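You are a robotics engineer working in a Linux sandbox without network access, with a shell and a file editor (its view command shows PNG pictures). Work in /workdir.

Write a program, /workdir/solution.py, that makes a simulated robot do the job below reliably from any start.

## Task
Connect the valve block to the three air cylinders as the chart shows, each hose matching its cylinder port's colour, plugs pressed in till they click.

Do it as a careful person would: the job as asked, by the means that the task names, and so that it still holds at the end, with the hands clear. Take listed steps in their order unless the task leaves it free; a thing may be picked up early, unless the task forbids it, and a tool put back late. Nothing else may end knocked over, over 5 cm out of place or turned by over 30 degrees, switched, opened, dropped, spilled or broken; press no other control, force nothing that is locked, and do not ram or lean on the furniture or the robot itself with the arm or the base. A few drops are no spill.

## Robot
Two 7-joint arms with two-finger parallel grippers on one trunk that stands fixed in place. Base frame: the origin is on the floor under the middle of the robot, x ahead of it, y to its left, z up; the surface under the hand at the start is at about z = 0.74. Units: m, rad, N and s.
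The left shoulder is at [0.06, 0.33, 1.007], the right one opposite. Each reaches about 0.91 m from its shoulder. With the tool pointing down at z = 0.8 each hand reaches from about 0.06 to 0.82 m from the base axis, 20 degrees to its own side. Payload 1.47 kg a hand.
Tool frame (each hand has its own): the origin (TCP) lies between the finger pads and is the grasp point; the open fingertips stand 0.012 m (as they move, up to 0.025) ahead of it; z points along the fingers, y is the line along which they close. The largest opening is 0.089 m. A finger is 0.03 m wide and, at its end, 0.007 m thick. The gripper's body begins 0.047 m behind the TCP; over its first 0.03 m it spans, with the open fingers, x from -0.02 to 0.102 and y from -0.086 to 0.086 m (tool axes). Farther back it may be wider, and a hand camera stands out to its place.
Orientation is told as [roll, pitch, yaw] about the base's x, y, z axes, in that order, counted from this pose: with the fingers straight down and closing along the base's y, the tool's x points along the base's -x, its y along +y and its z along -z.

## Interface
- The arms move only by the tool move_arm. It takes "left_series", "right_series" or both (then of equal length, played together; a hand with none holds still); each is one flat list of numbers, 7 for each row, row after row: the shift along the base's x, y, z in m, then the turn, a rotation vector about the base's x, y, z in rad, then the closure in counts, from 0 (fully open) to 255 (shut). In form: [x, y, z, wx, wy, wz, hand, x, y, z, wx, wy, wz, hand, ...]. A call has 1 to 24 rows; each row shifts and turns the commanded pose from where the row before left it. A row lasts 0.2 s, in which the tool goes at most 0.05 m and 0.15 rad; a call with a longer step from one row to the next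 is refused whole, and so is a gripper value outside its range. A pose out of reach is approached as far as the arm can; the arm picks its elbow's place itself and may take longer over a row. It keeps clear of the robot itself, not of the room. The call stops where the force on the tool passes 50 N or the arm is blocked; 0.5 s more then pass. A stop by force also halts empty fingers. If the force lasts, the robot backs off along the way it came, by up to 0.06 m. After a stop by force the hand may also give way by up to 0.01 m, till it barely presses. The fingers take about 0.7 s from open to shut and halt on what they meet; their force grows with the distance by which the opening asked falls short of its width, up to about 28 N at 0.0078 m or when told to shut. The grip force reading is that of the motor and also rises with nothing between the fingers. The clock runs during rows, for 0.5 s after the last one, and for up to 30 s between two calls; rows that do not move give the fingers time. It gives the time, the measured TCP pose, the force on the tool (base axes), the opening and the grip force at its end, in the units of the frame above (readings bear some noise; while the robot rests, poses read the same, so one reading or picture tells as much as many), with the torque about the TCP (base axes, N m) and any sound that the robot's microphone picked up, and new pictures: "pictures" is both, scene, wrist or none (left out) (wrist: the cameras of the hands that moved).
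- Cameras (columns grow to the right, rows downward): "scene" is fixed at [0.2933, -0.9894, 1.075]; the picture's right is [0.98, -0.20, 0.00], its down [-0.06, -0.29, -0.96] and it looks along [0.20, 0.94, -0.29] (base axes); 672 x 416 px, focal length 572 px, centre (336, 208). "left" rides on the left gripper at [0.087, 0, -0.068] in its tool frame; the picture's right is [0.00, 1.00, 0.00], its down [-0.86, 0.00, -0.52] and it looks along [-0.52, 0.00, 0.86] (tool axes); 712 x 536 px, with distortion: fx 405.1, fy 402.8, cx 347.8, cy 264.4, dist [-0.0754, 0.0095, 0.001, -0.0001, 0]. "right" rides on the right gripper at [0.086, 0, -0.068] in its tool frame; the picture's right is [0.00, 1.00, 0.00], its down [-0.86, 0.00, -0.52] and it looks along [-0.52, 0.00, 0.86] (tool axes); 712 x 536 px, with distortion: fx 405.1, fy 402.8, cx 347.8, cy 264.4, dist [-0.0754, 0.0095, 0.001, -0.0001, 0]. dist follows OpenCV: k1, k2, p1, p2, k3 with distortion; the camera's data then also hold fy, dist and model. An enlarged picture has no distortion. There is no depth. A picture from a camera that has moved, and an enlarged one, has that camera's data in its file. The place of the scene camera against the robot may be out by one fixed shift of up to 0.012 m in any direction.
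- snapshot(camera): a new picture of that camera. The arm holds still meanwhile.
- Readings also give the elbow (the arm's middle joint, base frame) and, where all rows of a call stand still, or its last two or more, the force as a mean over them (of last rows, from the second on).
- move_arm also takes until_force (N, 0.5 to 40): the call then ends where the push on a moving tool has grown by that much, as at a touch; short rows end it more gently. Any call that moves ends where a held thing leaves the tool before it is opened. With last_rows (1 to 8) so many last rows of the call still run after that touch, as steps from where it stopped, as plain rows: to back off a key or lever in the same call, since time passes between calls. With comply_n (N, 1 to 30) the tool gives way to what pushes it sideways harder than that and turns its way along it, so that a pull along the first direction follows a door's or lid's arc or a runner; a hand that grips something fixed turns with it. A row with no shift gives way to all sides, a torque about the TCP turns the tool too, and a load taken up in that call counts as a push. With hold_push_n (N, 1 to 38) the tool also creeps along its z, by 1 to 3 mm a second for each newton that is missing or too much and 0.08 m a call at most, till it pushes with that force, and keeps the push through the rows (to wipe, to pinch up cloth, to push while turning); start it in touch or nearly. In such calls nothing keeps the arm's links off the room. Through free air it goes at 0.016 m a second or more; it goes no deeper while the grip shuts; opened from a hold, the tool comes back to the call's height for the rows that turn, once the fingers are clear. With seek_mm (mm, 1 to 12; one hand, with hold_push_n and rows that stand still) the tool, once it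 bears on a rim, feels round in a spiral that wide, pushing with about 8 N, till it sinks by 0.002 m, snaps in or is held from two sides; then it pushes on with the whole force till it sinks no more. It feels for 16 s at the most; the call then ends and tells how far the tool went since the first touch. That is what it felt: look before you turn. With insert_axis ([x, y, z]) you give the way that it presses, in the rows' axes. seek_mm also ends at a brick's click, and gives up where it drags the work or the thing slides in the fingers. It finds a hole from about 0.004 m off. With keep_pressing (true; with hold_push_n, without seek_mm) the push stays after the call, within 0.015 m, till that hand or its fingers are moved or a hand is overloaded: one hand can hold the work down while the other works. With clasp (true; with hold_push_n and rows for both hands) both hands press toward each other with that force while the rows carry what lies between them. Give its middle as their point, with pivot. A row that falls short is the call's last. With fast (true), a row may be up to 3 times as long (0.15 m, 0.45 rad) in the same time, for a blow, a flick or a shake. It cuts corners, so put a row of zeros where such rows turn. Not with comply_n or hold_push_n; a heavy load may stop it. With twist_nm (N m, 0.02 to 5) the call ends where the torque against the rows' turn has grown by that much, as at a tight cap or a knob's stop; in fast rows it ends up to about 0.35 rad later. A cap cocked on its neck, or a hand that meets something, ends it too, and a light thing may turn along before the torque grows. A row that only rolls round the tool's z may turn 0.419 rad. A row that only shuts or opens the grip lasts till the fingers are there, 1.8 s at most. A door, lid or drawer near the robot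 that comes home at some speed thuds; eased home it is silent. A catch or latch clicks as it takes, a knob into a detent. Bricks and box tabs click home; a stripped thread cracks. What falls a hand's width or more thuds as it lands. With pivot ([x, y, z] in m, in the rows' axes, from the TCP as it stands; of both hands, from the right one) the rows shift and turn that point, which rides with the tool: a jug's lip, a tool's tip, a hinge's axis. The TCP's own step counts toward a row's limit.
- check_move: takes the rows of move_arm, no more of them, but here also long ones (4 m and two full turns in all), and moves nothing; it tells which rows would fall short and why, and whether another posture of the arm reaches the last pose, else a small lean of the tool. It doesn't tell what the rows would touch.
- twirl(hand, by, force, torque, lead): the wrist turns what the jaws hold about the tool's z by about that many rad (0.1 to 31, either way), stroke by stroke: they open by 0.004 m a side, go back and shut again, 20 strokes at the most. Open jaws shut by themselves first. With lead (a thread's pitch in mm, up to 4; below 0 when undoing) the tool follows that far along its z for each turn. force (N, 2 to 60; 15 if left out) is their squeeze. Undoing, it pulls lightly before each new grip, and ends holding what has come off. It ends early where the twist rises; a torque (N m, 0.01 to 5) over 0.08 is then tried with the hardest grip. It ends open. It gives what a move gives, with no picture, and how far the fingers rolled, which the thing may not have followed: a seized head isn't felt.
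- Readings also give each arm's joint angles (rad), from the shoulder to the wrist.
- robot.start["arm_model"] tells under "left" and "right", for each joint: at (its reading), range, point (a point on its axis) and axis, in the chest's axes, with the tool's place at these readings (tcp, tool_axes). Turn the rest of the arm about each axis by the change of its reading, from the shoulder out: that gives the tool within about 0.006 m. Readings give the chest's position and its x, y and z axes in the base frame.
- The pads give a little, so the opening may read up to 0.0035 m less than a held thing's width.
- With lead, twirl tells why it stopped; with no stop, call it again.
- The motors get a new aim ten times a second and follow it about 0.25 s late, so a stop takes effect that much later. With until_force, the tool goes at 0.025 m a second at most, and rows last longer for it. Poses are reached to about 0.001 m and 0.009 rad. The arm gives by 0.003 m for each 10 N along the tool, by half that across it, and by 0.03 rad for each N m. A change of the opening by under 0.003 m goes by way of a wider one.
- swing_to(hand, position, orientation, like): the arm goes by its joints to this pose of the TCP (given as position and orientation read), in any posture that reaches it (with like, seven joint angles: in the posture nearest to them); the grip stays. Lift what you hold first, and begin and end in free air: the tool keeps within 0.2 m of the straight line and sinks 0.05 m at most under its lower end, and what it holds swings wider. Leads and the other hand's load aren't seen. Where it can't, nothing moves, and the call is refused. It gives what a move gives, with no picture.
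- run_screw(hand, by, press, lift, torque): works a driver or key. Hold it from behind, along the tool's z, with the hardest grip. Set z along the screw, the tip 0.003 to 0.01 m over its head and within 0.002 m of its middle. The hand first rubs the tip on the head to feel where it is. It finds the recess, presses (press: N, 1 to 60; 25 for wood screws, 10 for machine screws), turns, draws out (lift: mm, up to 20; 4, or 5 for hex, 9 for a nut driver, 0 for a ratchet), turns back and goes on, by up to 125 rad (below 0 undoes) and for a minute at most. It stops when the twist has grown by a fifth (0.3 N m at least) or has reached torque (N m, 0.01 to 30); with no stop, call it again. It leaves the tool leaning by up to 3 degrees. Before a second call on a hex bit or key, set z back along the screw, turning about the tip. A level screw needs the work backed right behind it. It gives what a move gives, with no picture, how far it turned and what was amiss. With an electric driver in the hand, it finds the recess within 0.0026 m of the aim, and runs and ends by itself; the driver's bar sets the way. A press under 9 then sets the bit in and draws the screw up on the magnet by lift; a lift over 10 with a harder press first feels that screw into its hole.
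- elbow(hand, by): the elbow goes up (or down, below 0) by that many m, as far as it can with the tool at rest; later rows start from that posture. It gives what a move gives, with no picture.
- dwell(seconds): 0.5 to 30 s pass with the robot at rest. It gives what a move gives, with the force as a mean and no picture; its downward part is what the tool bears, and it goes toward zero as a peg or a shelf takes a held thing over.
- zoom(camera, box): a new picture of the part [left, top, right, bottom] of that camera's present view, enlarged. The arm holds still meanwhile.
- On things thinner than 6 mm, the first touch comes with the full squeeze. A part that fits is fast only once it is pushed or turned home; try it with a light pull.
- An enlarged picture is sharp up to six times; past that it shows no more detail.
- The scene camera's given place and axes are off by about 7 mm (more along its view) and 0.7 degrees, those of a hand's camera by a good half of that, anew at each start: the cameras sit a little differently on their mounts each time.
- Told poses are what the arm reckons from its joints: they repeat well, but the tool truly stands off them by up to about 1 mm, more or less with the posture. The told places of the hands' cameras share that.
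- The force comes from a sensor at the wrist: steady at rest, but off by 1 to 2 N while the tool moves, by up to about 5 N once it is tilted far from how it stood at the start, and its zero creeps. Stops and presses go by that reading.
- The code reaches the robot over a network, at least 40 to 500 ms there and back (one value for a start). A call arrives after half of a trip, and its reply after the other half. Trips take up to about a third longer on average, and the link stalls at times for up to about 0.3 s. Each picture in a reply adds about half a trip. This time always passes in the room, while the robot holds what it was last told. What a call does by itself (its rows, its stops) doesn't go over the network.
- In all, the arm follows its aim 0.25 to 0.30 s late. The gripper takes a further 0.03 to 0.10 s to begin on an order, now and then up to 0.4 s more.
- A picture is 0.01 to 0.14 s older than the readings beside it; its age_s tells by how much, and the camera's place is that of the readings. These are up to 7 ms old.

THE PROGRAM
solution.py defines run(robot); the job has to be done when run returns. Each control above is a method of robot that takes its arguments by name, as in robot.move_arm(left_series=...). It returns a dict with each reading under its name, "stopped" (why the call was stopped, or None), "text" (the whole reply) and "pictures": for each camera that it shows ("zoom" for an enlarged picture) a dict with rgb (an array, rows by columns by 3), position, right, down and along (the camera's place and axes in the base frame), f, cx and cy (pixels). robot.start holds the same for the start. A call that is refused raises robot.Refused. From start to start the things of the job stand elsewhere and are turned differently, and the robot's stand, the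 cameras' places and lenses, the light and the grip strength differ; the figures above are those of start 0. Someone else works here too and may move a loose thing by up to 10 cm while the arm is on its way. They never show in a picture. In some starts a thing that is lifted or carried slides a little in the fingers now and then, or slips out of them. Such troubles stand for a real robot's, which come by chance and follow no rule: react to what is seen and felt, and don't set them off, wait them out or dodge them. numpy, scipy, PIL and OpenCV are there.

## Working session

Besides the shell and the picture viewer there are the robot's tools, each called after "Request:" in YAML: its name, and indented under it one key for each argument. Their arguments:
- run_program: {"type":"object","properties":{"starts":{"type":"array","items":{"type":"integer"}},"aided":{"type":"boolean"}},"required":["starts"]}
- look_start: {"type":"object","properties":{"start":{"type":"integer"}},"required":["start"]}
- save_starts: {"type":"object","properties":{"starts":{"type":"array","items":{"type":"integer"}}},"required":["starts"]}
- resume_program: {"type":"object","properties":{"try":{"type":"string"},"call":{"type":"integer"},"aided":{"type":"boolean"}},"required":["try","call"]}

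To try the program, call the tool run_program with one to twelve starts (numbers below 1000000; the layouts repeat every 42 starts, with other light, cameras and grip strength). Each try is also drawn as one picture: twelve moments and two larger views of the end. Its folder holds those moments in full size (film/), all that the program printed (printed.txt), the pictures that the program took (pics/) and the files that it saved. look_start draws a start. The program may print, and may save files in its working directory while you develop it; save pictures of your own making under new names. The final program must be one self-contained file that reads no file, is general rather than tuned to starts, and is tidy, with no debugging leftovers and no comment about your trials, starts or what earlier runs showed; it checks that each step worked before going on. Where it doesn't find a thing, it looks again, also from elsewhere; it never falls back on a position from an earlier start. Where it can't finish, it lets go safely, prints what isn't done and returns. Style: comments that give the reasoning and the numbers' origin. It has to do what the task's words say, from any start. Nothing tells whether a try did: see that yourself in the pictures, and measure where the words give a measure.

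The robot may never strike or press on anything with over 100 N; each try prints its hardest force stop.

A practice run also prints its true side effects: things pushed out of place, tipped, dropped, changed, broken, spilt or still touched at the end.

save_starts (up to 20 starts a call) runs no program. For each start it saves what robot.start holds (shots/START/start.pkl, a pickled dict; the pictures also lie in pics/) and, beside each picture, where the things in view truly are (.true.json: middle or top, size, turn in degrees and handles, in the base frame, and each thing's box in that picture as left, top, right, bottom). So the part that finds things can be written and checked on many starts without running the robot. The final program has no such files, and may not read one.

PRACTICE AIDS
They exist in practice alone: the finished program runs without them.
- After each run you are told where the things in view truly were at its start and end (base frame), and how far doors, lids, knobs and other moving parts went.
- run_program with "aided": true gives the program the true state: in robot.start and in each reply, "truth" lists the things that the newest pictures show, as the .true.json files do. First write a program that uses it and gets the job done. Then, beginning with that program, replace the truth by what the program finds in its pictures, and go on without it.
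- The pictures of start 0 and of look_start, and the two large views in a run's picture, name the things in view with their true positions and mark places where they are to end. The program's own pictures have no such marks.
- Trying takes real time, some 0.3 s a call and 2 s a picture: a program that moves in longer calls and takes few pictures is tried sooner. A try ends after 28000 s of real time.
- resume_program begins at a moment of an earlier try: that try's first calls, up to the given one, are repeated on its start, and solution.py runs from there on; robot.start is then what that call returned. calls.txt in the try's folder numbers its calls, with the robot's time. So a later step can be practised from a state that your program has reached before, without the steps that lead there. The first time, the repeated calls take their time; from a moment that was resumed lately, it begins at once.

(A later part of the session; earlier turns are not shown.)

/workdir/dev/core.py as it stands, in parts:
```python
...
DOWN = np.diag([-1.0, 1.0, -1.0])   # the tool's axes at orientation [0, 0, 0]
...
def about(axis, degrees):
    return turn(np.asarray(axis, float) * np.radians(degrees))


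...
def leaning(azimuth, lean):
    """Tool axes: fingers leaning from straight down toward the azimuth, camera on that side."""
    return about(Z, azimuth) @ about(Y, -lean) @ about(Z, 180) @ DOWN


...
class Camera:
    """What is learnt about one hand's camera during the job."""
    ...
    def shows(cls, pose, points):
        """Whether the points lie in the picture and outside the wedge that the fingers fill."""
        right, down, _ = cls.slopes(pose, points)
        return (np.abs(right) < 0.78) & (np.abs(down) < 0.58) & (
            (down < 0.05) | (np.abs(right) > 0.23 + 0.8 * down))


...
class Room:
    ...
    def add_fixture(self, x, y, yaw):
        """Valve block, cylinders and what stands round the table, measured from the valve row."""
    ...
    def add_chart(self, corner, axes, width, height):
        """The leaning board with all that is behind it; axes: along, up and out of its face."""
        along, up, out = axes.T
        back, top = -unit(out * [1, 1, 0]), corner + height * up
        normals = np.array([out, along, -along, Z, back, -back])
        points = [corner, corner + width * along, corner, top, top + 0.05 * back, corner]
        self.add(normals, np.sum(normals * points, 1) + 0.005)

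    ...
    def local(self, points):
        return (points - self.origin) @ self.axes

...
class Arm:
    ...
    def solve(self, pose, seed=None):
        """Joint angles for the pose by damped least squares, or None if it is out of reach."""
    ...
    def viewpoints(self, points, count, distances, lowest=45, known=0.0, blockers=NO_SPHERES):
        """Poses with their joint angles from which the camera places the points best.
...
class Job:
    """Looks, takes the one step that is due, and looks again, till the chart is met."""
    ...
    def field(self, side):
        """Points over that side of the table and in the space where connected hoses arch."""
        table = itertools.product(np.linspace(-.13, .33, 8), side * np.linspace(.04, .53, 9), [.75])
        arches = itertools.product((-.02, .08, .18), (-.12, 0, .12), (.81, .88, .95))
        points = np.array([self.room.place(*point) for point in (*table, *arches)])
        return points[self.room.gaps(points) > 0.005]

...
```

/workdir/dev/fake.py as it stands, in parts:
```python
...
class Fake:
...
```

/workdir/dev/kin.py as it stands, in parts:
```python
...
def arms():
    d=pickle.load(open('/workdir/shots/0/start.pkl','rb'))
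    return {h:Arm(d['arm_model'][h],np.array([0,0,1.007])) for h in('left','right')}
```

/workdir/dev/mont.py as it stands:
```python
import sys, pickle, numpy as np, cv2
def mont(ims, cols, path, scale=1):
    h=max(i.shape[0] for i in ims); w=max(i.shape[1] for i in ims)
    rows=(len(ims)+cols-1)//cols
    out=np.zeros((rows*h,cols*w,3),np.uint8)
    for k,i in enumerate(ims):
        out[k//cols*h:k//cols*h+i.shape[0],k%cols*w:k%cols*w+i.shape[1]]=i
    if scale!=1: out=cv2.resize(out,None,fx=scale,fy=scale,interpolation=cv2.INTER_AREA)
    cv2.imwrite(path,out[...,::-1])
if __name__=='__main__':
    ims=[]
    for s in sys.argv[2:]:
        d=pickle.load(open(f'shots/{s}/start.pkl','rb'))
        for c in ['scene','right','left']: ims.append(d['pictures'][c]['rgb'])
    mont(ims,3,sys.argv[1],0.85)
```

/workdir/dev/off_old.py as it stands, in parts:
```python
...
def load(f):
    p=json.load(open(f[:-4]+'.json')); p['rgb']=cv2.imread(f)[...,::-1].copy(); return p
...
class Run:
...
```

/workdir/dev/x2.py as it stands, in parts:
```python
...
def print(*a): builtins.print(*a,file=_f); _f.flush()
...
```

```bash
                if norm(arm.pose()[0] - position) > 0.004:
                    arm.slide(*outer, until_force=6)
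                    raise Trouble("the fingers did not get round the plug")
                arm.grip(0)
                return arm, held, outer
        raise Trouble("a plug in its port cannot be reached")

    def pull_out(self, key):
        """Take a plug out of a port to which its hose does not belong, and lay it down."""
        hose = self.hose_at(key)
        arm, held, outer = self.seize(key)
        arm.slide(arm.pose()[0] + (PIN_L + HOVER) * Z, step=0.005, until_force=25)
        del self.seated[key]
        self.forget(hose)
        arm.slide(*outer, until_force=6)
        self.lay_down(arm, held, self.anchor(hose))

    def check_seats(self):
        """Look closely at every plug, and press again the first that stands proud of its port."""
        views = []
        for arm in self.arms.values():
            arm.other.park()
            plugs = np.array([self.room.ports[key] + Z * BARREL_L / 2 for key in self.seated
                              if arm.side * PORTS[key][1] >= 0])
            views += arm.tour(arm.viewpoints(plugs, 3, (0.26, 0.36), 20), plugs.mean(0), 0.11)
        for key, colour in self.seated.items():
            rise, misfit = rise_in_port(views, self.room, colour, key)
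            if rise > 0.0016 and misfit < 1.5:
                arm, _, outer = self.seize(key, rise)
                arm.rows([np.zeros(6)] * 12, hold_push_n=18, seek_mm=1, insert_axis=[0, 0, -1])
                self.let_go(arm)
                arm.slide(*outer, until_force=6)
                return False
        self.note_empty_ports(views)
        if len(self.seated) < len(PORTS):
            self.views.clear()
        return len(self.seated) == len(PORTS)

    def come_clear(self):
        """Let go of whatever is held, as low as can be, and raise the hands."""
        for arm in self.arms.values():
            if arm.holds():
                arm.slide(arm.pose()[0] * (1, 1, 0) + TABLE * Z, until_force=4)
            if arm.closure == 255:
                arm.grip(OPENING)
            position, axes = arm.pose()
            if self.room.gaps(position + OUTLINE @ axes.T).min() < 0.025:
                arm.slide(position + 0.04 * Z, until_force=10)


def run(robot):
    job, last_trouble = Job(robot), None
    # Without mishaps the job takes about 30 steps: a look before each of the twelve plugs.
    for _ in range(120):
        try:
            job.come_clear()
            if job.step():
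                break
        except Trouble as trouble:
            last_trouble = trouble
    else:
        left = [f"{colour} hose from {first} to {second}" for colour, first, second in job.missing()]
        print("Not done:", "; ".join(left) or "checking the job", f"({last_trouble})")
    for action in (job.come_clear, *(arm.park for arm in job.arms.values())):
        try:
            action()
        except Trouble as trouble:
            print("A hand may not be clear:", trouble)
''')
sub('p/g_plan.py','def upright(','''def centred(held):
    """A held plug moved into the middle plane between the pads, as closing them does."""
    return Plug(held.colour, held.tip * (1, 0, 1), held.way * (1, 0, 1))


def upright(''')
sub('p/e_survey.py','''    """The fixture's (x, y, yaw) from the pattern of its six rings, or None."""''','''    """The fixture's (x, y, yaw) from the pattern of its six rings."""''')
sub('p/e_survey.py','''    best = (0.55, None)                     # more than half of the pattern has to be there
''','''    best = (0.0, None)
''')
sub('p/e_survey.py','''    return best[1]
''','''    if best[0] < 0.7:                       # at least five of the rings have to be there
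        raise Trouble("the cylinders are not in view")
    return best[1]
''')
sub('p/e_survey.py','''            raise Trouble("the chart's dots were not made out")
''','''            raise Trouble("the chart's dots were not made out")
        self.hoses = self.lines()
''')
sub('p/h_job.py','lambda view: Chart(view).checked())','Chart)')
sub('p/h_job.py','in chart.lines()]','in chart.hoses]')
cut('p/e_survey.py','    def cylinder_order','        order = max(','''    def cylinder_order(self, views, room):
        """For each cylinder on the chart, the real one that bears the same name."""
        cell = 0.0004
        along, up, _ = self.axes.T * cell
        drawn = [word(self.view, self.point(self.DOTS["red", k][0] - 0.040, 0.264), along, -up,
                      (200, 58)) for k in range(3)]
        real = [[word(view, room.place(0.144, PORTS["red", k][1] + 0.021, PORT_Z),
                      -cell * room.axes[:, 1], -cell * room.axes[:, 0], (105, 60)) for view in views]
                for k in range(3)]
        alike = (np.array(real) @ np.array(drawn).T).max(1).T
''')
E
cat > log.py <<'E'


# ======== development logging (not part of the final program)
import builtins, time, json, traceback, sys
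_f=open('log.txt','a'); _meta=open('meta.jsonl','a'); NC=[0]; STACK=['']; LK=[None]
np.set_printoptions(precision=4,suppress=True,linewidth=220)
def log(*a): builtins.print('%4d %6.1f'%(NC[0],LK[0].readings['t'] if LK[0] else 0),' '*len(STACK),*a,file=_f); _f.flush()
def meta(**k): _meta.write(json.dumps(k,default=lambda o:o.tolist())+'\n'); _meta.flush()
def things():
    T=LK[0].readings.get('truth'); return (T['things'] if isinstance(T,dict) else T) or []
def near_truth(p):
    T=[t for t in things() if 'plug' in t['name']]
    if not T: return ''
    t=min(T,key=lambda t:norm(p.at(.021)-t['centre'])); return 'err %s tilt %d/%d'%(np.round((p.at(.021)-t['centre'])*1e3,1),t['tilt'],np.degrees(np.arccos(abs(p.way[2]))))
_call=Link.call
def call(s,control,**kw):
    LK[0]=s; r=_call(s,control,**kw); NC[0]+=1
    if control in('snapshot','zoom'): meta(n=NC[0],tag=STACK[-1],camera=kw['camera'],r={k:v for k,v in s.readings.items() if k not in('pictures','text','arm_model') and 'times' not in k})
    heard=[l for l in r['text'].split('\n') if 'heard' in l]
    h=kw.get('hand') or ('left' if 'left_series' in kw else 'right')
    if 'seek_mm' in kw: log('seek',[l[-30:] for l in r['text'].split('\n') if 'went' in l],heard,r[h+'_contact_force'],(r['stopped'] or '')[30:90])
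    elif r['stopped'] or heard: log('STOP',control,(r['stopped'] or '')[:170],heard,r.get(h+'_contact_force'))
    return r
Link.call=call
def P(p): return p if not isinstance(p,Plug) else '<%s %s %s %.2f>'%(p.port or '',np.round(p.middle(),3),np.round(p.way,2),p.misfit)
def wrap(name,before=None,after=None):
    f=getattr(Job,name)
    def g(s,*a,**k):
        if before: log(name,before(s,*a))
        STACK.append(name)
        try: r=f(s,*a,**k)
        except Trouble as e:
            if name=='step': log('TROUBLE',e)
            raise
        finally: STACK.pop()
        if after: after(s,r,*a)
        return r
    setattr(Job,name,g)
def scene(s,P0=None,half=0.3):
    sc=LK[0].robot.start['pictures']['scene']; d=(s.room.place(0.08,0,0.86) if P0 is None else P0)-sc['position']; z=d@sc['along']; u=sc['cx']+sc['f']*(d@sc['right'])/z; v=sc['cy']+sc['f']*(d@sc['down'])/z
    w=min(335,max(56,sc['f']*half/z)); h=w*0.618; u=np.clip(u,w,672-w); v=np.clip(v,h,416-h); STACK.append('scene'); LK[0].call('zoom',camera='scene',box=[int(x) for x in(u-w,v-h,u+w,v+h)]); STACK.pop()
_furnish=Job.furnish
def furnish(s,place,chart):
    _furnish(s,place,chart); meta(cal=[place]+[a.camera.error for a in s.arms.values()],cast=[None if a.camera.cast is None else [float(x) for x in a.camera.cast] for a in s.arms.values()],chart=[chart.corner,chart.axes]); log('furnish',place,chart.corner-s.room.origin)
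Job.furnish=furnish
def surveyed(s,r):
    for a in s.arms.values(): log(np.round(a.camera.error*1e3,1))
    log(s.wanted)
def looked(s,r,c):
    meta(look=c,upto=NC[0],views=len(s.views[c]),seated=[[*k,v] for k,v in s.seated.items()],hoses=[dict(plugs=[[p.colour,p.tip,p.way,p.port] for p in h.plugs],course=np.round(h.course,4),margin=h.margin) for h in s.all_hoses()])
    for h in s.hoses[c]: log('  hose m=%.0f'%h.margin,*[P(p) for p in h.plugs],'under' if any(h.lies_under(o) for o in s.all_hoses()) else '','top %.2f'%h.course[:,2].max())
    if s.seated: log('  rises',' '.join('%s%d:%.1f/%.1f'%(k[0][0],k[1],*(np.array(rise_in_port(s.views[c],s.room,v,k))*[1e3,1])) for k,v in s.seated.items()))
wrap('step'); wrap('survey',after=surveyed); wrap('look',lambda s,c:c,looked)
wrap('connect',lambda s,e,k:(len(e),k))
wrap('take_plug',lambda s,a,p,pose,q:(a.name,P(p),'angle %.0f'%np.degrees(np.arccos(p.way@pose[1][:,2])),np.round(q,1)),lambda s,r,a,*_:log('  held',np.round(r.tip*1e3,1),np.round(r.way,2),'w',a.width()))
wrap('close_on',after=lambda s,r,a,*_:log('  shut w',a.width(),'F',a.reading('contact_force')))
wrap('press_in',lambda s,a,h,k,az:(k,az,np.round(a.joints(),1)),lambda s,*_:scene(s))
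wrap('measure',after=lambda s,r,a,h:log('  measured d',np.round((r.tip-h.tip)*1e3,1),'dpitch %.1f'%np.degrees(np.cross(h.way,r.way)[1]),'BLIND' if r is h else '',near_truth(r.carried(a.pose()))))
wrap('let_go',lambda s,a:scene(s,a.pose()[0]+0.05*Z,0.25) or '')
wrap('shift',lambda s,h,p,d:(h.colour,P(p),d)); wrap('lay_down',lambda s,a,h,an:(a.name,np.round(h.tip,3)),lambda s,r,a,*_:(log('  laid',a.pose()[0]),scene(s,a.pose()[0])))
wrap('seize',lambda s,*a:a); wrap('pull_out',lambda s,k:k); wrap('check_seats',lambda s:'')
_fit=fit_plug
def fit_plug(views,guess,*a):
    p=_fit(views,guess,*a)
    if STACK[-1]=='take_plug': log('  refit',np.round((p.tip-guess.tip)*1e3,1),'%.2f'%p.misfit,np.round(plug_misfit(views[-1:],p.colour,p.tip[None],p.way[None])[0,0],2),near_truth(p))
    if STACK[-1]=='measure': log('  watch misfit %.2f'%p.misfit,'sight',np.round(views[-1].axes[:,2],2),'%.2f'%norm(views[-1].position-p.tip))
    return p
_rise=rise_in_port
def rise_in_port(views,room,c,k):
    r=_rise(views,room,c,k)
    if STACK[-1]=='check_seats': log('  seat',k,np.round(r[0]*1e3,1),np.round(r[1],2))
    return r
_step=Job.step; LIMIT=globals().get('LIMIT',70); TR=[0,0]
class Enough(Exception): pass
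def step(s):
    TR[1]+=1
    if TR[1]>LIMIT or TR[0]>12: raise Enough()
    try: return _step(s)
    except Trouble: TR[0]+=1; raise
Job.step=step
_run=run
def run(robot):
    t=time.time()
    try: _run(robot); log('END real %d s'%(time.time()-t))
    except Enough: log('ENOUGH real %d s'%(time.time()-t))
    except Exception: log('CRASH',traceback.format_exc())
E
cat > mk.sh <<'E'
#!/bin/bash
# mk.sh [LIMIT]: development build with logging
cd /workdir/dev; cat p/[a-h]_*.py > core.py; (cat core.py; echo; echo "LIMIT=${1:-70}"; cat log.py) > ../solution.py; python3 -m pyflakes core.py 2>/dev/null; python3 -c "import ast;ast.parse(open('/workdir/solution.py').read())"; wc -l core.py
E
chmod +x mk.sh; ./mk.sh 3
```

```text
1743 core.py
```

```bash
cd /workdir/dev; wc -l p/*; cat > t13.py <<'E'
from off_old import *
import core, fake
R=Run('015_start9'); rb=fake.Fake(core,9) if 0 else None
class Rb: pass
rb=Rb(); rb.start=pickle.load(open('/workdir/shots/9/start.pkl','rb')); J=Job(rb); J.room.add_fixture(float(sys.argv[1]),0.045,0)
J.room.add_chart(np.array([float(sys.argv[1])+.273,0.2,.743]),R.room.normals[-1][[1,0,0]].T*0+about(Y,28.5)@np.array([-Y,Z,-X]).T,.42,.3)
for a in J.arms.values():
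    pose=np.array([0.30, 0.36 * a.side, 1.10]), leaning(0, 0); q=a.solve(pose); r=a.link.readings; r[a.name+'_position']=pose[0]; r[a.name+'_orientation']=Rotation.from_matrix(pose[1]@DOWN).as_euler('xyz'); r[a.name+'_joint angles']=q; r[a.name+'_gripper_width']=0.026
for a in J.arms.values():
    for name,pts,args in(('field',J.field(a.side),(6,(.38,.52))),('ports',np.array(list(J.room.ports.values())),(5,(.2,.27),50))):
        t=time.time(); V=a.viewpoints(pts,*args); print(name,len(pts),'t %.1f'%(time.time()-t))
        for (p,ax),q in V: print('  ',np.round(J.room.local(p+ax@Camera.PLACE),2),np.round(ax[:,2],2),np.round(q,1),Camera.shows((p,ax),pts).sum())
        print(np.bincount(sum(Camera.shows(p,pts) for p,_ in V)))
E
python3 t13.py 0.578; python3 t13.py 0.39
```

```text
   67 p/a_head.py
  123 p/b_view.py
  134 p/c_room.py
  283 p/d_arm.py
  189 p/e_survey.py
  283 p/f_plugs.py
  151 p/g_plan.py
  513 p/h_job.py
 1743 total
field 91 t 0.8
   [0.01 0.08 1.23] [ 0.47  0.19 -0.86] [ 0.5 -0.1  0.   1.9 -0.5  1.1  0.7] 65
   [-0.29 -0.08  1.18] [ 0.73  0.49 -0.48] [ 1.5  0.1 -0.   1.9 -0.9  1.8  2.2] 83
   [-0.06 -0.11  1.15] [ 0.62  0.65 -0.44] [ 1.1  0.5 -0.1  1.5 -1.   1.6  1.8] 74
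   [0.09 0.47 1.21] [ 0.09 -0.14 -0.99] [-0.2  0.4  0.   1.   0.2  1.7  0.7] 51
   [-0.13  0.28  1.17] [ 0.74 -0.11 -0.66] [ 0.1 -0.9 -0.1  2.9  0.2  0.3 -0.5] 59
   [ 0.02 -0.04  1.07] [ 0.54  0.39 -0.75] [ 0.7  0.2 -0.   1.9 -0.8  1.   0.6] 46
[ 0  2 10 18 20 24 17]
ports 12 t 1.2
   [0.16 0.09 0.97] [-0.2  -0.28 -0.94] [0.3 0.8 0.  1.1 0.3 1.4 0.6] 10
   [-0.06 -0.11  0.96] [ 0.72  0.33 -0.61] [ 1.   0.4 -0.1  2.  -1.2  0.9  1.5] 10
   [0.05 0.15 0.95] [ 0.14 -0.22 -0.96] [ 0.4  0.5 -0.   1.7  0.3  0.8  1.9] 8
   [ 0.12 -0.12  0.98] [ 0.29  0.5  -0.81] [ 0.8  1.2 -0.1  0.6 -0.5  1.6  1. ] 8
   [0.11 0.11 0.94] [-0.09 -0.33 -0.94] [0.3 0.6 0.  1.3 0.4 1.2 1.3] 9
[0 0 1 3 6 2]
field 90 t 0.7
   [-0.27 -0.21  1.23] [ 0.81  0.18 -0.55] [ 0.5 -1.3  0.2  2.9 -0.3  0.7  0.6] 78
   [ 0.14 -0.27  1.24] [ 0.17  0.22 -0.96] [0.1 0.3 0.  1.2 0.2 1.5 0.2] 62
   [-0.07  0.09  1.11] [ 0.45 -0.33 -0.83] [ 0.9  0.3 -0.   1.5 -0.6  1.4 -0.2] 56
   [-0.17 -0.55  1.09] [ 0.7   0.56 -0.44] [-0.9 -0.3 -0.1  2.6  1.2  1.3 -2. ] 66
   [0.02 0.18 1.12] [ 0.67 -0.34 -0.65] [ 1.1  0.7 -0.1  1.  -0.8  1.3  0.5] 41
   [ 0.01 -0.57  1.08] [ 0.18  0.37 -0.91] [-0.4  0.   0.   1.9  0.4  1.2  0.3] 56
[ 1  0 12 10 35 27  5]
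ports 12 t 1.3
   [-0.04 -0.04  0.96] [ 0.71  0.22 -0.67] [ 1.1  0.5 -0.1  2.2  1.  -0.5 -0.2] 9
   [ 0.12 -0.15  0.96] [ 0.02  0.85 -0.53] [-0.1  0.8  0.2  1.5  1.   1.  -1.9] 10
   [-0.02  0.15  0.95] [ 0.38 -0.12 -0.92] [ 0.8  0.7 -0.   1.3 -0.4  1.  -0.8] 8
   [ 0.14 -0.08  0.95] [-0.13  0.42 -0.9 ] [0.3 0.7 0.1 1.4 0.5 1.1 0.2] 9
   [0.04 0.12 0.95] [ 0.2  -0.3  -0.93] [ 0.8  0.9 -0.   0.9 -0.3  1.4 -0.7] 8
[0 0 3 2 3 4]
field 91 t 0.8
   [0.01 0.08 1.23] [ 0.47  0.19 -0.86] [ 0.7 -0.6  0.1  2.2 -0.4  1.3  0.9] 65
   [0.27 0.42 1.12] [-0.19 -0.37 -0.91] [-0.3  0.4  0.   1.1  0.3  1.9  0.2] 60
   [-0.29 -0.08  1.18] [ 0.73  0.49 -0.48] [ 1.9  0.1 -0.   1.8 -0.7  2.1  2.4] 83
   [-0.06 -0.11  1.15] [ 0.62  0.65 -0.44] [ 1.4  0.3 -0.1  1.7 -0.9  1.8  2. ] 74
   [0.3  0.42 1.22] [ 0.15 -0.31 -0.94] [-0.3  0.3  0.   1.2  0.3  1.6 -0.1] 60
   [0.23 0.06 1.03] [-0.16  0.35 -0.92] [ 0.4  0.5 -0.   1.3 -0.3  1.6 -0.8] 45
[ 0  2  9 10 25 33 12]
ports 12 t 1.2
   [-0.06 -0.11  0.96] [ 0.72  0.33 -0.61] [ 1.4  0.2 -0.   2.3 -1.   1.2  1.7] 10
   [0.11 0.11 0.94] [-0.09 -0.33 -0.94] [0.5 0.1 0.  2.2 0.5 0.9 1.3] 9
   [ 0.25 -0.06  0.96] [-0.15  0.25 -0.96] [ 0.6  0.6 -0.   1.2 -0.1  1.5  0.1] 9
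   [ 0.04 -0.11  0.95] [ 0.07  0.84 -0.53] [ 1.1  1.3 -0.2  0.6 -0.5  2.1  2.6] 10
   [0.05 0.15 0.95] [ 0.14 -0.22 -0.96] [ 0.5 -0.1  0.   2.4  0.2  0.6  2. ] 8
[0 0 1 3 5 3]
field 90 t 0.8
   [-0.14 -0.27  1.22] [ 0.8   0.16 -0.57] [ 0.6 -1.8  0.3  2.9 -0.1  1.1  0.6] 68
   [ 0.31 -0.37  1.16] [-0.22  0.26 -0.94] [-0.1  0.6  0.   0.8  0.3  2.   0.2] 64
   [-0.07  0.09  1.11] [ 0.45 -0.33 -0.83] [ 1.2 -0.   0.   1.9 -0.6  1.5  0.1] 56
   [ 0.31 -0.52  1.07] [-0.17  0.3  -0.94] [-0.2  0.6  0.   1.   0.2  1.8  0.6] 48
   [-0.03 -0.03  1.21] [ 0.68  0.01 -0.74] [ 1.  -0.4  0.1  2.3 -0.7  1.1  1.4] 55
   [-0.27 -0.21  1.13] [ 0.88 -0.06 -0.46] [ 2.1 -0.8  0.2  2.8 -0.7  1.9  2.4] 74
[ 0  2  9 18 29 17 15]
ports 12 t 1.2
   [0.11 0.11 0.94] [-0.09 -0.33 -0.94] [ 0.9  0.6 -0.   1.3 -0.1  1.5 -0.2] 9
   [ 0.15 -0.14  0.98] [-0.05  0.39 -0.92] [0.5 0.1 0.  2.1 0.5 0.9 0.9] 10
   [-0.09  0.08  0.96] [ 0.65 -0.49 -0.58] [ 1.5  0.5 -0.1  1.8 -0.8  1.4  2.1] 9
   [ 0.25 -0.06  0.96] [-0.15  0.25 -0.96] [0.5 0.5 0.  1.5 0.3 1.2 0.9] 9
   [-0.02  0.02  0.95] [ 0.56  0.45 -0.69] [ 1.   0.2 -0.1  2.7  0.3 -0.6 -0.8] 8
[0 0 0 4 7 1]
```

```bash
cd /workdir/dev; cat mk.sh; wc -l p/*.py log.py; cat p/a_head.py p/b_view.py p/c_room.py
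```

```text
#!/bin/bash
# mk.sh [LIMIT]: development build with logging
cd /workdir/dev; cat p/[a-h]_*.py > core.py; (cat core.py; echo; echo "LIMIT=${1:-70}"; cat log.py) > ../solution.py; python3 -m pyflakes core.py 2>/dev/null; python3 -c "import ast;ast.parse(open('/workdir/solution.py').read())"; wc -l core.py
   67 p/a_head.py
  123 p/b_view.py
  134 p/c_room.py
  283 p/d_arm.py
  189 p/e_survey.py
  283 p/f_plugs.py
  151 p/g_plan.py
  513 p/h_job.py
   86 log.py
 1829 total
"""Connect the valve block to the three air cylinders as the chart shows."""
import itertools
import re

import cv2
import numpy as np
from scipy import ndimage
from scipy.optimize import least_squares
from scipy.spatial.transform import Rotation

X, Y, Z = np.eye(3)
DOWN = np.diag([-1.0, 1.0, -1.0])   # the tool's axes at orientation [0, 0, 0]
COLOURS = ("red", "blue")
NO_SPHERES = np.zeros((0, 4))       # spheres are rows of middle and radius

# Sizes in m, measured by triangulation in the hand cameras' pictures.
TABLE = 0.74                        # from the task
PORT_Z = TABLE + 0.040              # the tops of the valve block and of the cylinders
HOLE_R, RING_R = 0.004, 0.01375     # a port's hole, the coloured ring round a cylinder's port
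PIN_R, PIN_L = 0.0035, 0.014        # a plug, from its tip backward: brass pin,
BARREL_R, BARREL_L = 0.007, 0.028   # coloured barrel
SLEEVE_L = 0.008                    # and black sleeve
HOSE_R, HOSE_L = 0.00225, 0.40       # the hose between two sleeves

# The ports in the fixture's frame: origin in the middle of the valve block's row of holes,
# x toward the cylinders, y to the left. Valve ports and cylinders are counted from the left.
PORTS = {("valve", k): (0.0, 0.105 - 0.042 * k) for k in range(6)}
PORTS.update({(colour, k): (x, 0.095 - 0.095 * k)
              for colour, x in (("blue", 0.092), ("red", 0.172)) for k in range(3)})


class Trouble(Exception):
    """A step did not work; the caller looks again and tries anew."""


def unit(v):
    v = np.asarray(v, float)
    return v / np.maximum(np.linalg.norm(v, axis=-1, keepdims=True), 1e-12)


def norm(v):
    return np.linalg.norm(v, axis=-1)


def turn(vector):
    """The rotation matrix of a rotation vector."""
    return cv2.Rodrigues(np.asarray(vector, float))[0]


def about(axis, degrees):
    return turn(np.asarray(axis, float) * np.radians(degrees))


def turn_between(first, second):
    """The rotation vector that turns the first set of axes into the second."""
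    return Rotation.from_matrix(second @ first.T).as_rotvec()


def leaning(azimuth, lean):
    """Tool axes: fingers leaning from straight down toward the azimuth, camera on that side."""
    return about(Z, azimuth) @ about(Y, -lean) @ about(Z, 180) @ DOWN


def corrected(pose, screws, zeros):
    """Where a pose on an arm's last link truly is if the joints' zeros are off by that much."""
    spin, shift = (zeros @ screws).reshape(2, 3)
    return pose[0] + np.cross(spin, pose[0]) + shift, turn(spin) @ pose[1]


# ---------------------------------------------------------------- pictures

class View:
    """A hand camera's picture, freed of distortion, with maps of its colours."""

    def __init__(self, picture, camera, tool_axes, screws, hands):
        self.camera, self.tool_axes, self.screws, self.hands = camera, tool_axes, screws, hands
        self.fields, self.screen = {}, None
        self.told = (np.array(picture["position"], float),
                     np.array([picture["right"], picture["down"], picture["along"]], float).T)
        self.lens = np.array([[picture["f"], 0, picture["cx"]],
                              [0, picture.get("fy", picture["f"]), picture["cy"]], [0, 0, 1.0]])
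        self.f = picture["f"]
        rgb = np.ascontiguousarray(picture["rgb"])
        if picture.get("dist") is not None:
            rgb = cv2.undistort(rgb, self.lens, np.array(picture["dist"], float))
        self.aim()
        self.paint(cv2.GaussianBlur(rgb.astype(np.float32), (0, 0), 0.6))

    def aim(self):
        """Correct the camera's told place by what is known of its errors."""
        shift, spin, zeros = np.split(self.camera.error, [3, 6])
        mounted = (self.told[0] + self.tool_axes @ shift, turn(self.tool_axes @ spin) @ self.told[1])
        self.position, self.axes = corrected(mounted, self.screws, zeros)
        self.matrix = self.lens @ self.axes.T

    def paint(self, rgb):
        """Maps that are about 1 on a colour, 0.5 on its edge and 0 on the table.

        They use the logarithms of red and blue over green, less those of the table, which
        cancels brightness and colour cast. Red lies near (1.2, 0), blue near (-0.7, 0.75),
        brass near (0.15, -0.9) and white near (-0.1, 0.2)."""
        logs = np.log(rgb + 6)
        red, blue = logs[..., 0] - logs[..., 1], logs[..., 2] - logs[..., 1]
        if self.camera.cast is None:        # a camera's first picture shows mostly table
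            self.camera.cast = np.median(red[:300]), np.median(blue[:300])
        red, blue = red - self.camera.cast[0], blue - self.camera.cast[1]
        self.light = rgb.max(2)
        maps = {"red": np.minimum(red / 0.8, 1.5 + blue / 0.7),
                "blue": np.minimum((blue - red) / 1.16, blue / 0.6),
                "brass": np.minimum(-blue / 0.66, 1.7 - red / 0.4)}
        maps["dark"] = 1.6 - 2.2 * self.light / (0.7 * np.median(self.light))
        self.maps = {name: np.clip(m, 0, 1).astype(np.float32) for name, m in maps.items()}

    def project(self, points):
        """Pixels (column, row) of points in the base frame, and their depths."""
        seen = (points - self.position) @ self.matrix.T
        depth = np.maximum(seen[..., 2], 1e-3)
        return seen[..., :2] / depth[..., None], depth

    def rays(self, pixels):
        pixels = np.asarray(pixels, float)
        ones = np.ones(pixels.shape[:-1] + (1,))
        return unit(np.concatenate([pixels, ones], -1) @ np.linalg.inv(self.matrix).T)

    def at_height(self, pixels, z):
        rays = self.rays(pixels)
        return self.position + rays * ((z - self.position[2]) / rays[..., 2])[..., None]

    def sample(self, image, points, outside=0.0):
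        pixels = self.project(points)[0]
        return ndimage.map_coordinates(image, [pixels[..., 1], pixels[..., 0]], order=1,
                                       cval=outside)

    def shade(self, room):
        """Note, for every second pixel, the depth at which a fixed thing or a hand is met."""
        rows, columns = self.light.shape
        rays = self.rays(np.indices((columns // 2 + 1, rows // 2 + 1)).T * 2)
        self.screen = room.reach(self.position, rays, self.hands) * (rays @ self.axes[:, 2])
        return self

    def inside(self, name, points):
        """How deep (m) the points appear inside that colour: below 0 outside, NaN if hidden."""
        if name not in self.fields:         # at twice the resolution, for fractions of a pixel
            mask = (cv2.resize(self.maps[name], None, fx=2, fy=2) > 0.5).astype(np.uint8)
            inner, outer = (cv2.distanceTransform(m, cv2.DIST_L2, 5) for m in (mask, 1 - mask))
            self.fields[name] = np.where(mask, inner - 0.5, 0.5 - np.minimum(outer, 1e4)) / 2
        pixels, depth = self.project(points)
        framed = np.clip(pixels, 4, np.array(self.light.shape[::-1]) - 5)
        column, row = np.moveaxis((2 * framed + 1).astype(int), -1, 0)
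        seen = (framed == pixels).all(-1) & (depth < self.screen[row // 4, column // 4] + 0.004)
        return np.where(seen, self.fields[name][row, column] * depth / self.f, np.nan)

    def flat(self, image, corner, column_step, row_step, size):
        """The image as it lies on a plane, given by a corner and the steps of one pixel."""
        warp = self.matrix @ np.array([column_step, row_step, corner - self.position]).T
        return cv2.warpPerspective(image, warp, size, flags=cv2.INTER_LINEAR | cv2.WARP_INVERSE_MAP)


class Camera:
    """What is learnt about one hand's camera during the job."""

    PLACE = np.array([0.087, 0, -0.068])    # in the tool frame, from the task
    SLANT = 31.0                            # degrees between its view and the tool's z
    LIFT = 11.0                             # aim this far above the middle, clear of the fingers

    def __init__(self):
        # Its mount's shift and turn in the tool's axes, then the zeros of the arm's joints.
        self.error, self.cast = np.zeros(13), None

    @classmethod
    def pose(cls, eye, target, azimuth):
        """The tool's pose that shows the target from the eye, picture's top toward the azimuth."""
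        along = unit(target - eye)
        tilt = turn(unit(np.cross(-Z, along)) * np.arccos(-along[2]))
        axes = tilt @ leaning(azimuth, cls.SLANT - cls.LIFT)
        return eye - axes @ cls.PLACE, axes

    @classmethod
    def slopes(cls, pose, points):
        """How far to the right and down the points lie per m of depth, and their depths."""
        x, y, z = (((points - pose[0]) @ pose[1] - cls.PLACE) @ about(Y, -cls.SLANT)).T
        z = np.maximum(z, 0.02)
        return y / z, -x / z, z

    @classmethod
    def shows(cls, pose, points):
        """Whether the points lie in the picture and outside the wedge that the fingers fill."""
        right, down, _ = cls.slopes(pose, points)
        return (np.abs(right) < 0.78) & (np.abs(down) < 0.58) & (
            (down < 0.05) | (np.abs(right) > 0.23 + 0.8 * down))


# ---------------------------------------------------------------- what the hands may not hit

def hand_boxes(width):
    """The hand as boxes (low corner, high corner) in the tool frame, at a small opening.

    The fingers come first. Their sizes are the task's; the rest was measured in pictures of
    one hand taken by the other."""
    w = width / 2
    finger = [(-.015, .015, w, w + .007, -.017, .025),          # pad
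              (-.008, .008, w, w + .0135, -.020, .016),         # its backing
              (-.015, .015, w, w + .020, -.050, -.016),         # links
              (-.007, .007, w, w + .051, -.075, -.035)]         # knuckle
    boxes = [b for f in finger for b in (f, f[:2] + (-f[3], -f[2]) + f[4:])]
    boxes += [(-.030, .030, -.052, .052, -.100, -.047),         # body
              (-.037, .037, -.052, .052, -.190, -.100),
              (-.056, -.030, -.016, .016, -.122, -.082),        # block on its back
              (.072, .107, -.013, .013, -.101, -.066),          # camera
              (.035, .080, -.006, .006, -.130, -.087)]          # and its stalk
    return np.array(boxes).reshape(-1, 3, 2).transpose(0, 2, 1)


def hand_points(width):
    """Points along the edges of the hand's boxes."""
    points = []
    for low, high in hand_boxes(width):
        counts = np.ceil((high - low) / 0.012).astype(int)
        index = np.indices(counts + 1).reshape(3, -1).T
        on_edge = ((index == 0) | (index == counts)).sum(1) >= 2
        points.append(low + index[on_edge] / counts * (high - low))
    return np.concatenate(points)


def hand_gaps(pose, width, points):
    """Distances from points (rows) to the hand's boxes (columns), below 0 inside."""
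    local = ((np.reshape(points, (-1, 3)) - pose[0]) @ pose[1])[:, None]
    boxes = hand_boxes(width)
    out = np.maximum(boxes[:, 0] - local, local - boxes[:, 1])
    return norm(np.maximum(out, 0)) + np.minimum(out.max(2), 0)


HAND_RADII = np.array([.03, .06, .055, .025])


def hand_spheres(position, axes):
    """The fingers, the body (twice) and the camera as spheres (HAND_RADII), for many poses."""
    middles = np.array([(0, 0, 0), (0, 0, -.07), (0, 0, -.13), (.087, 0, -.085)])
    return position[:, None] + middles @ axes.transpose(0, 2, 1)


def box_planes(low, high, origin, axes):
    """The outward normals and the offsets of a box's six faces."""
    normals = np.concatenate([axes.T, -axes.T])
    return normals, normals @ origin + np.concatenate([high, -np.array(low)])


class Room:
    """The fixed things, each as a solid bounded by six planes."""

    def __init__(self):
        self.hoses = np.zeros((0, 3))       # points on the hoses that stand up from the table
        self.posts = np.zeros((0, 3))       # the tops of the plugs that stand in ports
        self.clear()

    def clear(self):
        self.normals, self.offsets = np.zeros((0, 6, 3)), np.zeros((0, 6))
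        self.origin, self.axes, self.ports = np.zeros(3), np.eye(3), {}
        self.add_box((0.2, -2, 0), (2, 2, TABLE))

    def add(self, normals, offsets):
        self.normals = np.concatenate([self.normals, [normals]])
        self.offsets = np.concatenate([self.offsets, [offsets]])

    def add_box(self, low, high):
        self.add(*box_planes(low, high, self.origin, self.axes))

    def add_fixture(self, x, y, yaw):
        """Valve block, cylinders and what stands round the table, measured from the valve row."""
        self.origin, self.axes = np.array([x, y, 0.0]), turn(yaw * Z)
        self.ports = {key: self.place(x, y, PORT_Z) for key, (x, y) in PORTS.items()}
        self.add_box((-.033, -.126, 0), (.024, .126, PORT_Z))
        self.add_box((-.058, -.112, 0), (0, .112, PORT_Z - .004))        # solenoids
        self.add_box((-.018, -.151, 0), (.010, .151, TABLE + .005))      # screw tabs
        for y in (-.095, 0, .095):
            self.add_box((.062, y - .024, 0), (.197, y + .024, PORT_Z + .001))
            self.add_box((.190, y - .010, 0), (.240, y + .010, PORT_Z - .010))   # piston rod
        self.add_box((.112, -.143, 0), (.146, .143, TABLE + .005))
        self.add_box((-2, .600, 0), (2, 2, 3))                           # walls
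        self.add_box((.555, -2, 0), (2, 2, 3))
        self.add_box((-.135, -2, 0), (2, -.720, 1.0))                    # things on the next table

    def add_chart(self, corner, axes, width, height):
        """The leaning board with all that is behind it; axes: along, up and out of its face."""
        along, up, out = axes.T
        back, top = -unit(out * [1, 1, 0]), corner + height * up
        normals = np.array([out, along, -along, Z, back, -back])
        points = [corner, corner + width * along, corner, top, top + 0.05 * back, corner]
        self.add(normals, np.sum(normals * points, 1) + 0.005)

    def place(self, x, y, z):
        return self.origin + self.axes @ (x, y, z)

    def local(self, points):
        return (points - self.origin) @ self.axes

    def gaps(self, points):
        """Each point's distance from the nearest solid (a little short of it near edges)."""
        planes = np.reshape(points, (-1, 3)) @ self.normals.reshape(-1, 3).T - self.offsets.ravel()
        return planes.reshape(len(planes), -1, 6).max(2).min(1)

    def reach(self, eye, rays, hands=()):
        """How far each ray runs from the eye before it meets one of the hands, which are given
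        as (pose, opening), or a solid other than the table."""
        solids = list(zip(self.normals[1:], self.offsets[1:]))
        for pose, width in hands:
            solids += [box_planes(low - 0.001, high + 0.001, *pose) for low, high in hand_boxes(width)]
        flat = rays.reshape(-1, 3).T.astype(np.float32)
        reach = np.full(flat.shape[1], 9, np.float32)
        for normals, offsets in solids:
            slope = normals.astype(np.float32) @ flat + np.float32(1e-9)
            meets = (offsets - normals @ eye).astype(np.float32)[:, None] / slope
            enter = np.where(slope < 0, meets, -9).max(0)
            leave = np.where(slope > 0, meets, 9).min(0)
            reach = np.where((0 < enter) & (enter < leave), np.minimum(reach, enter), reach)
        return reach.reshape(rays.shape[:-1])

    def brushing(self, position, axes, middles):
        """For each of many poses, a cost per metre of way for brushing through standing hoses."""
        if not len(self.hoses):
            return np.zeros(len(position))
        spheres = np.concatenate([hand_spheres(position, axes), middles[:, -3:]], 1)
        radii = np.append(HAND_RADII, [.06, .05, .05]) + 0.01
        return 200 * np.maximum(radii - norm(spheres[:, :, None] - self.hoses).min(2), 0).max(1)
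```

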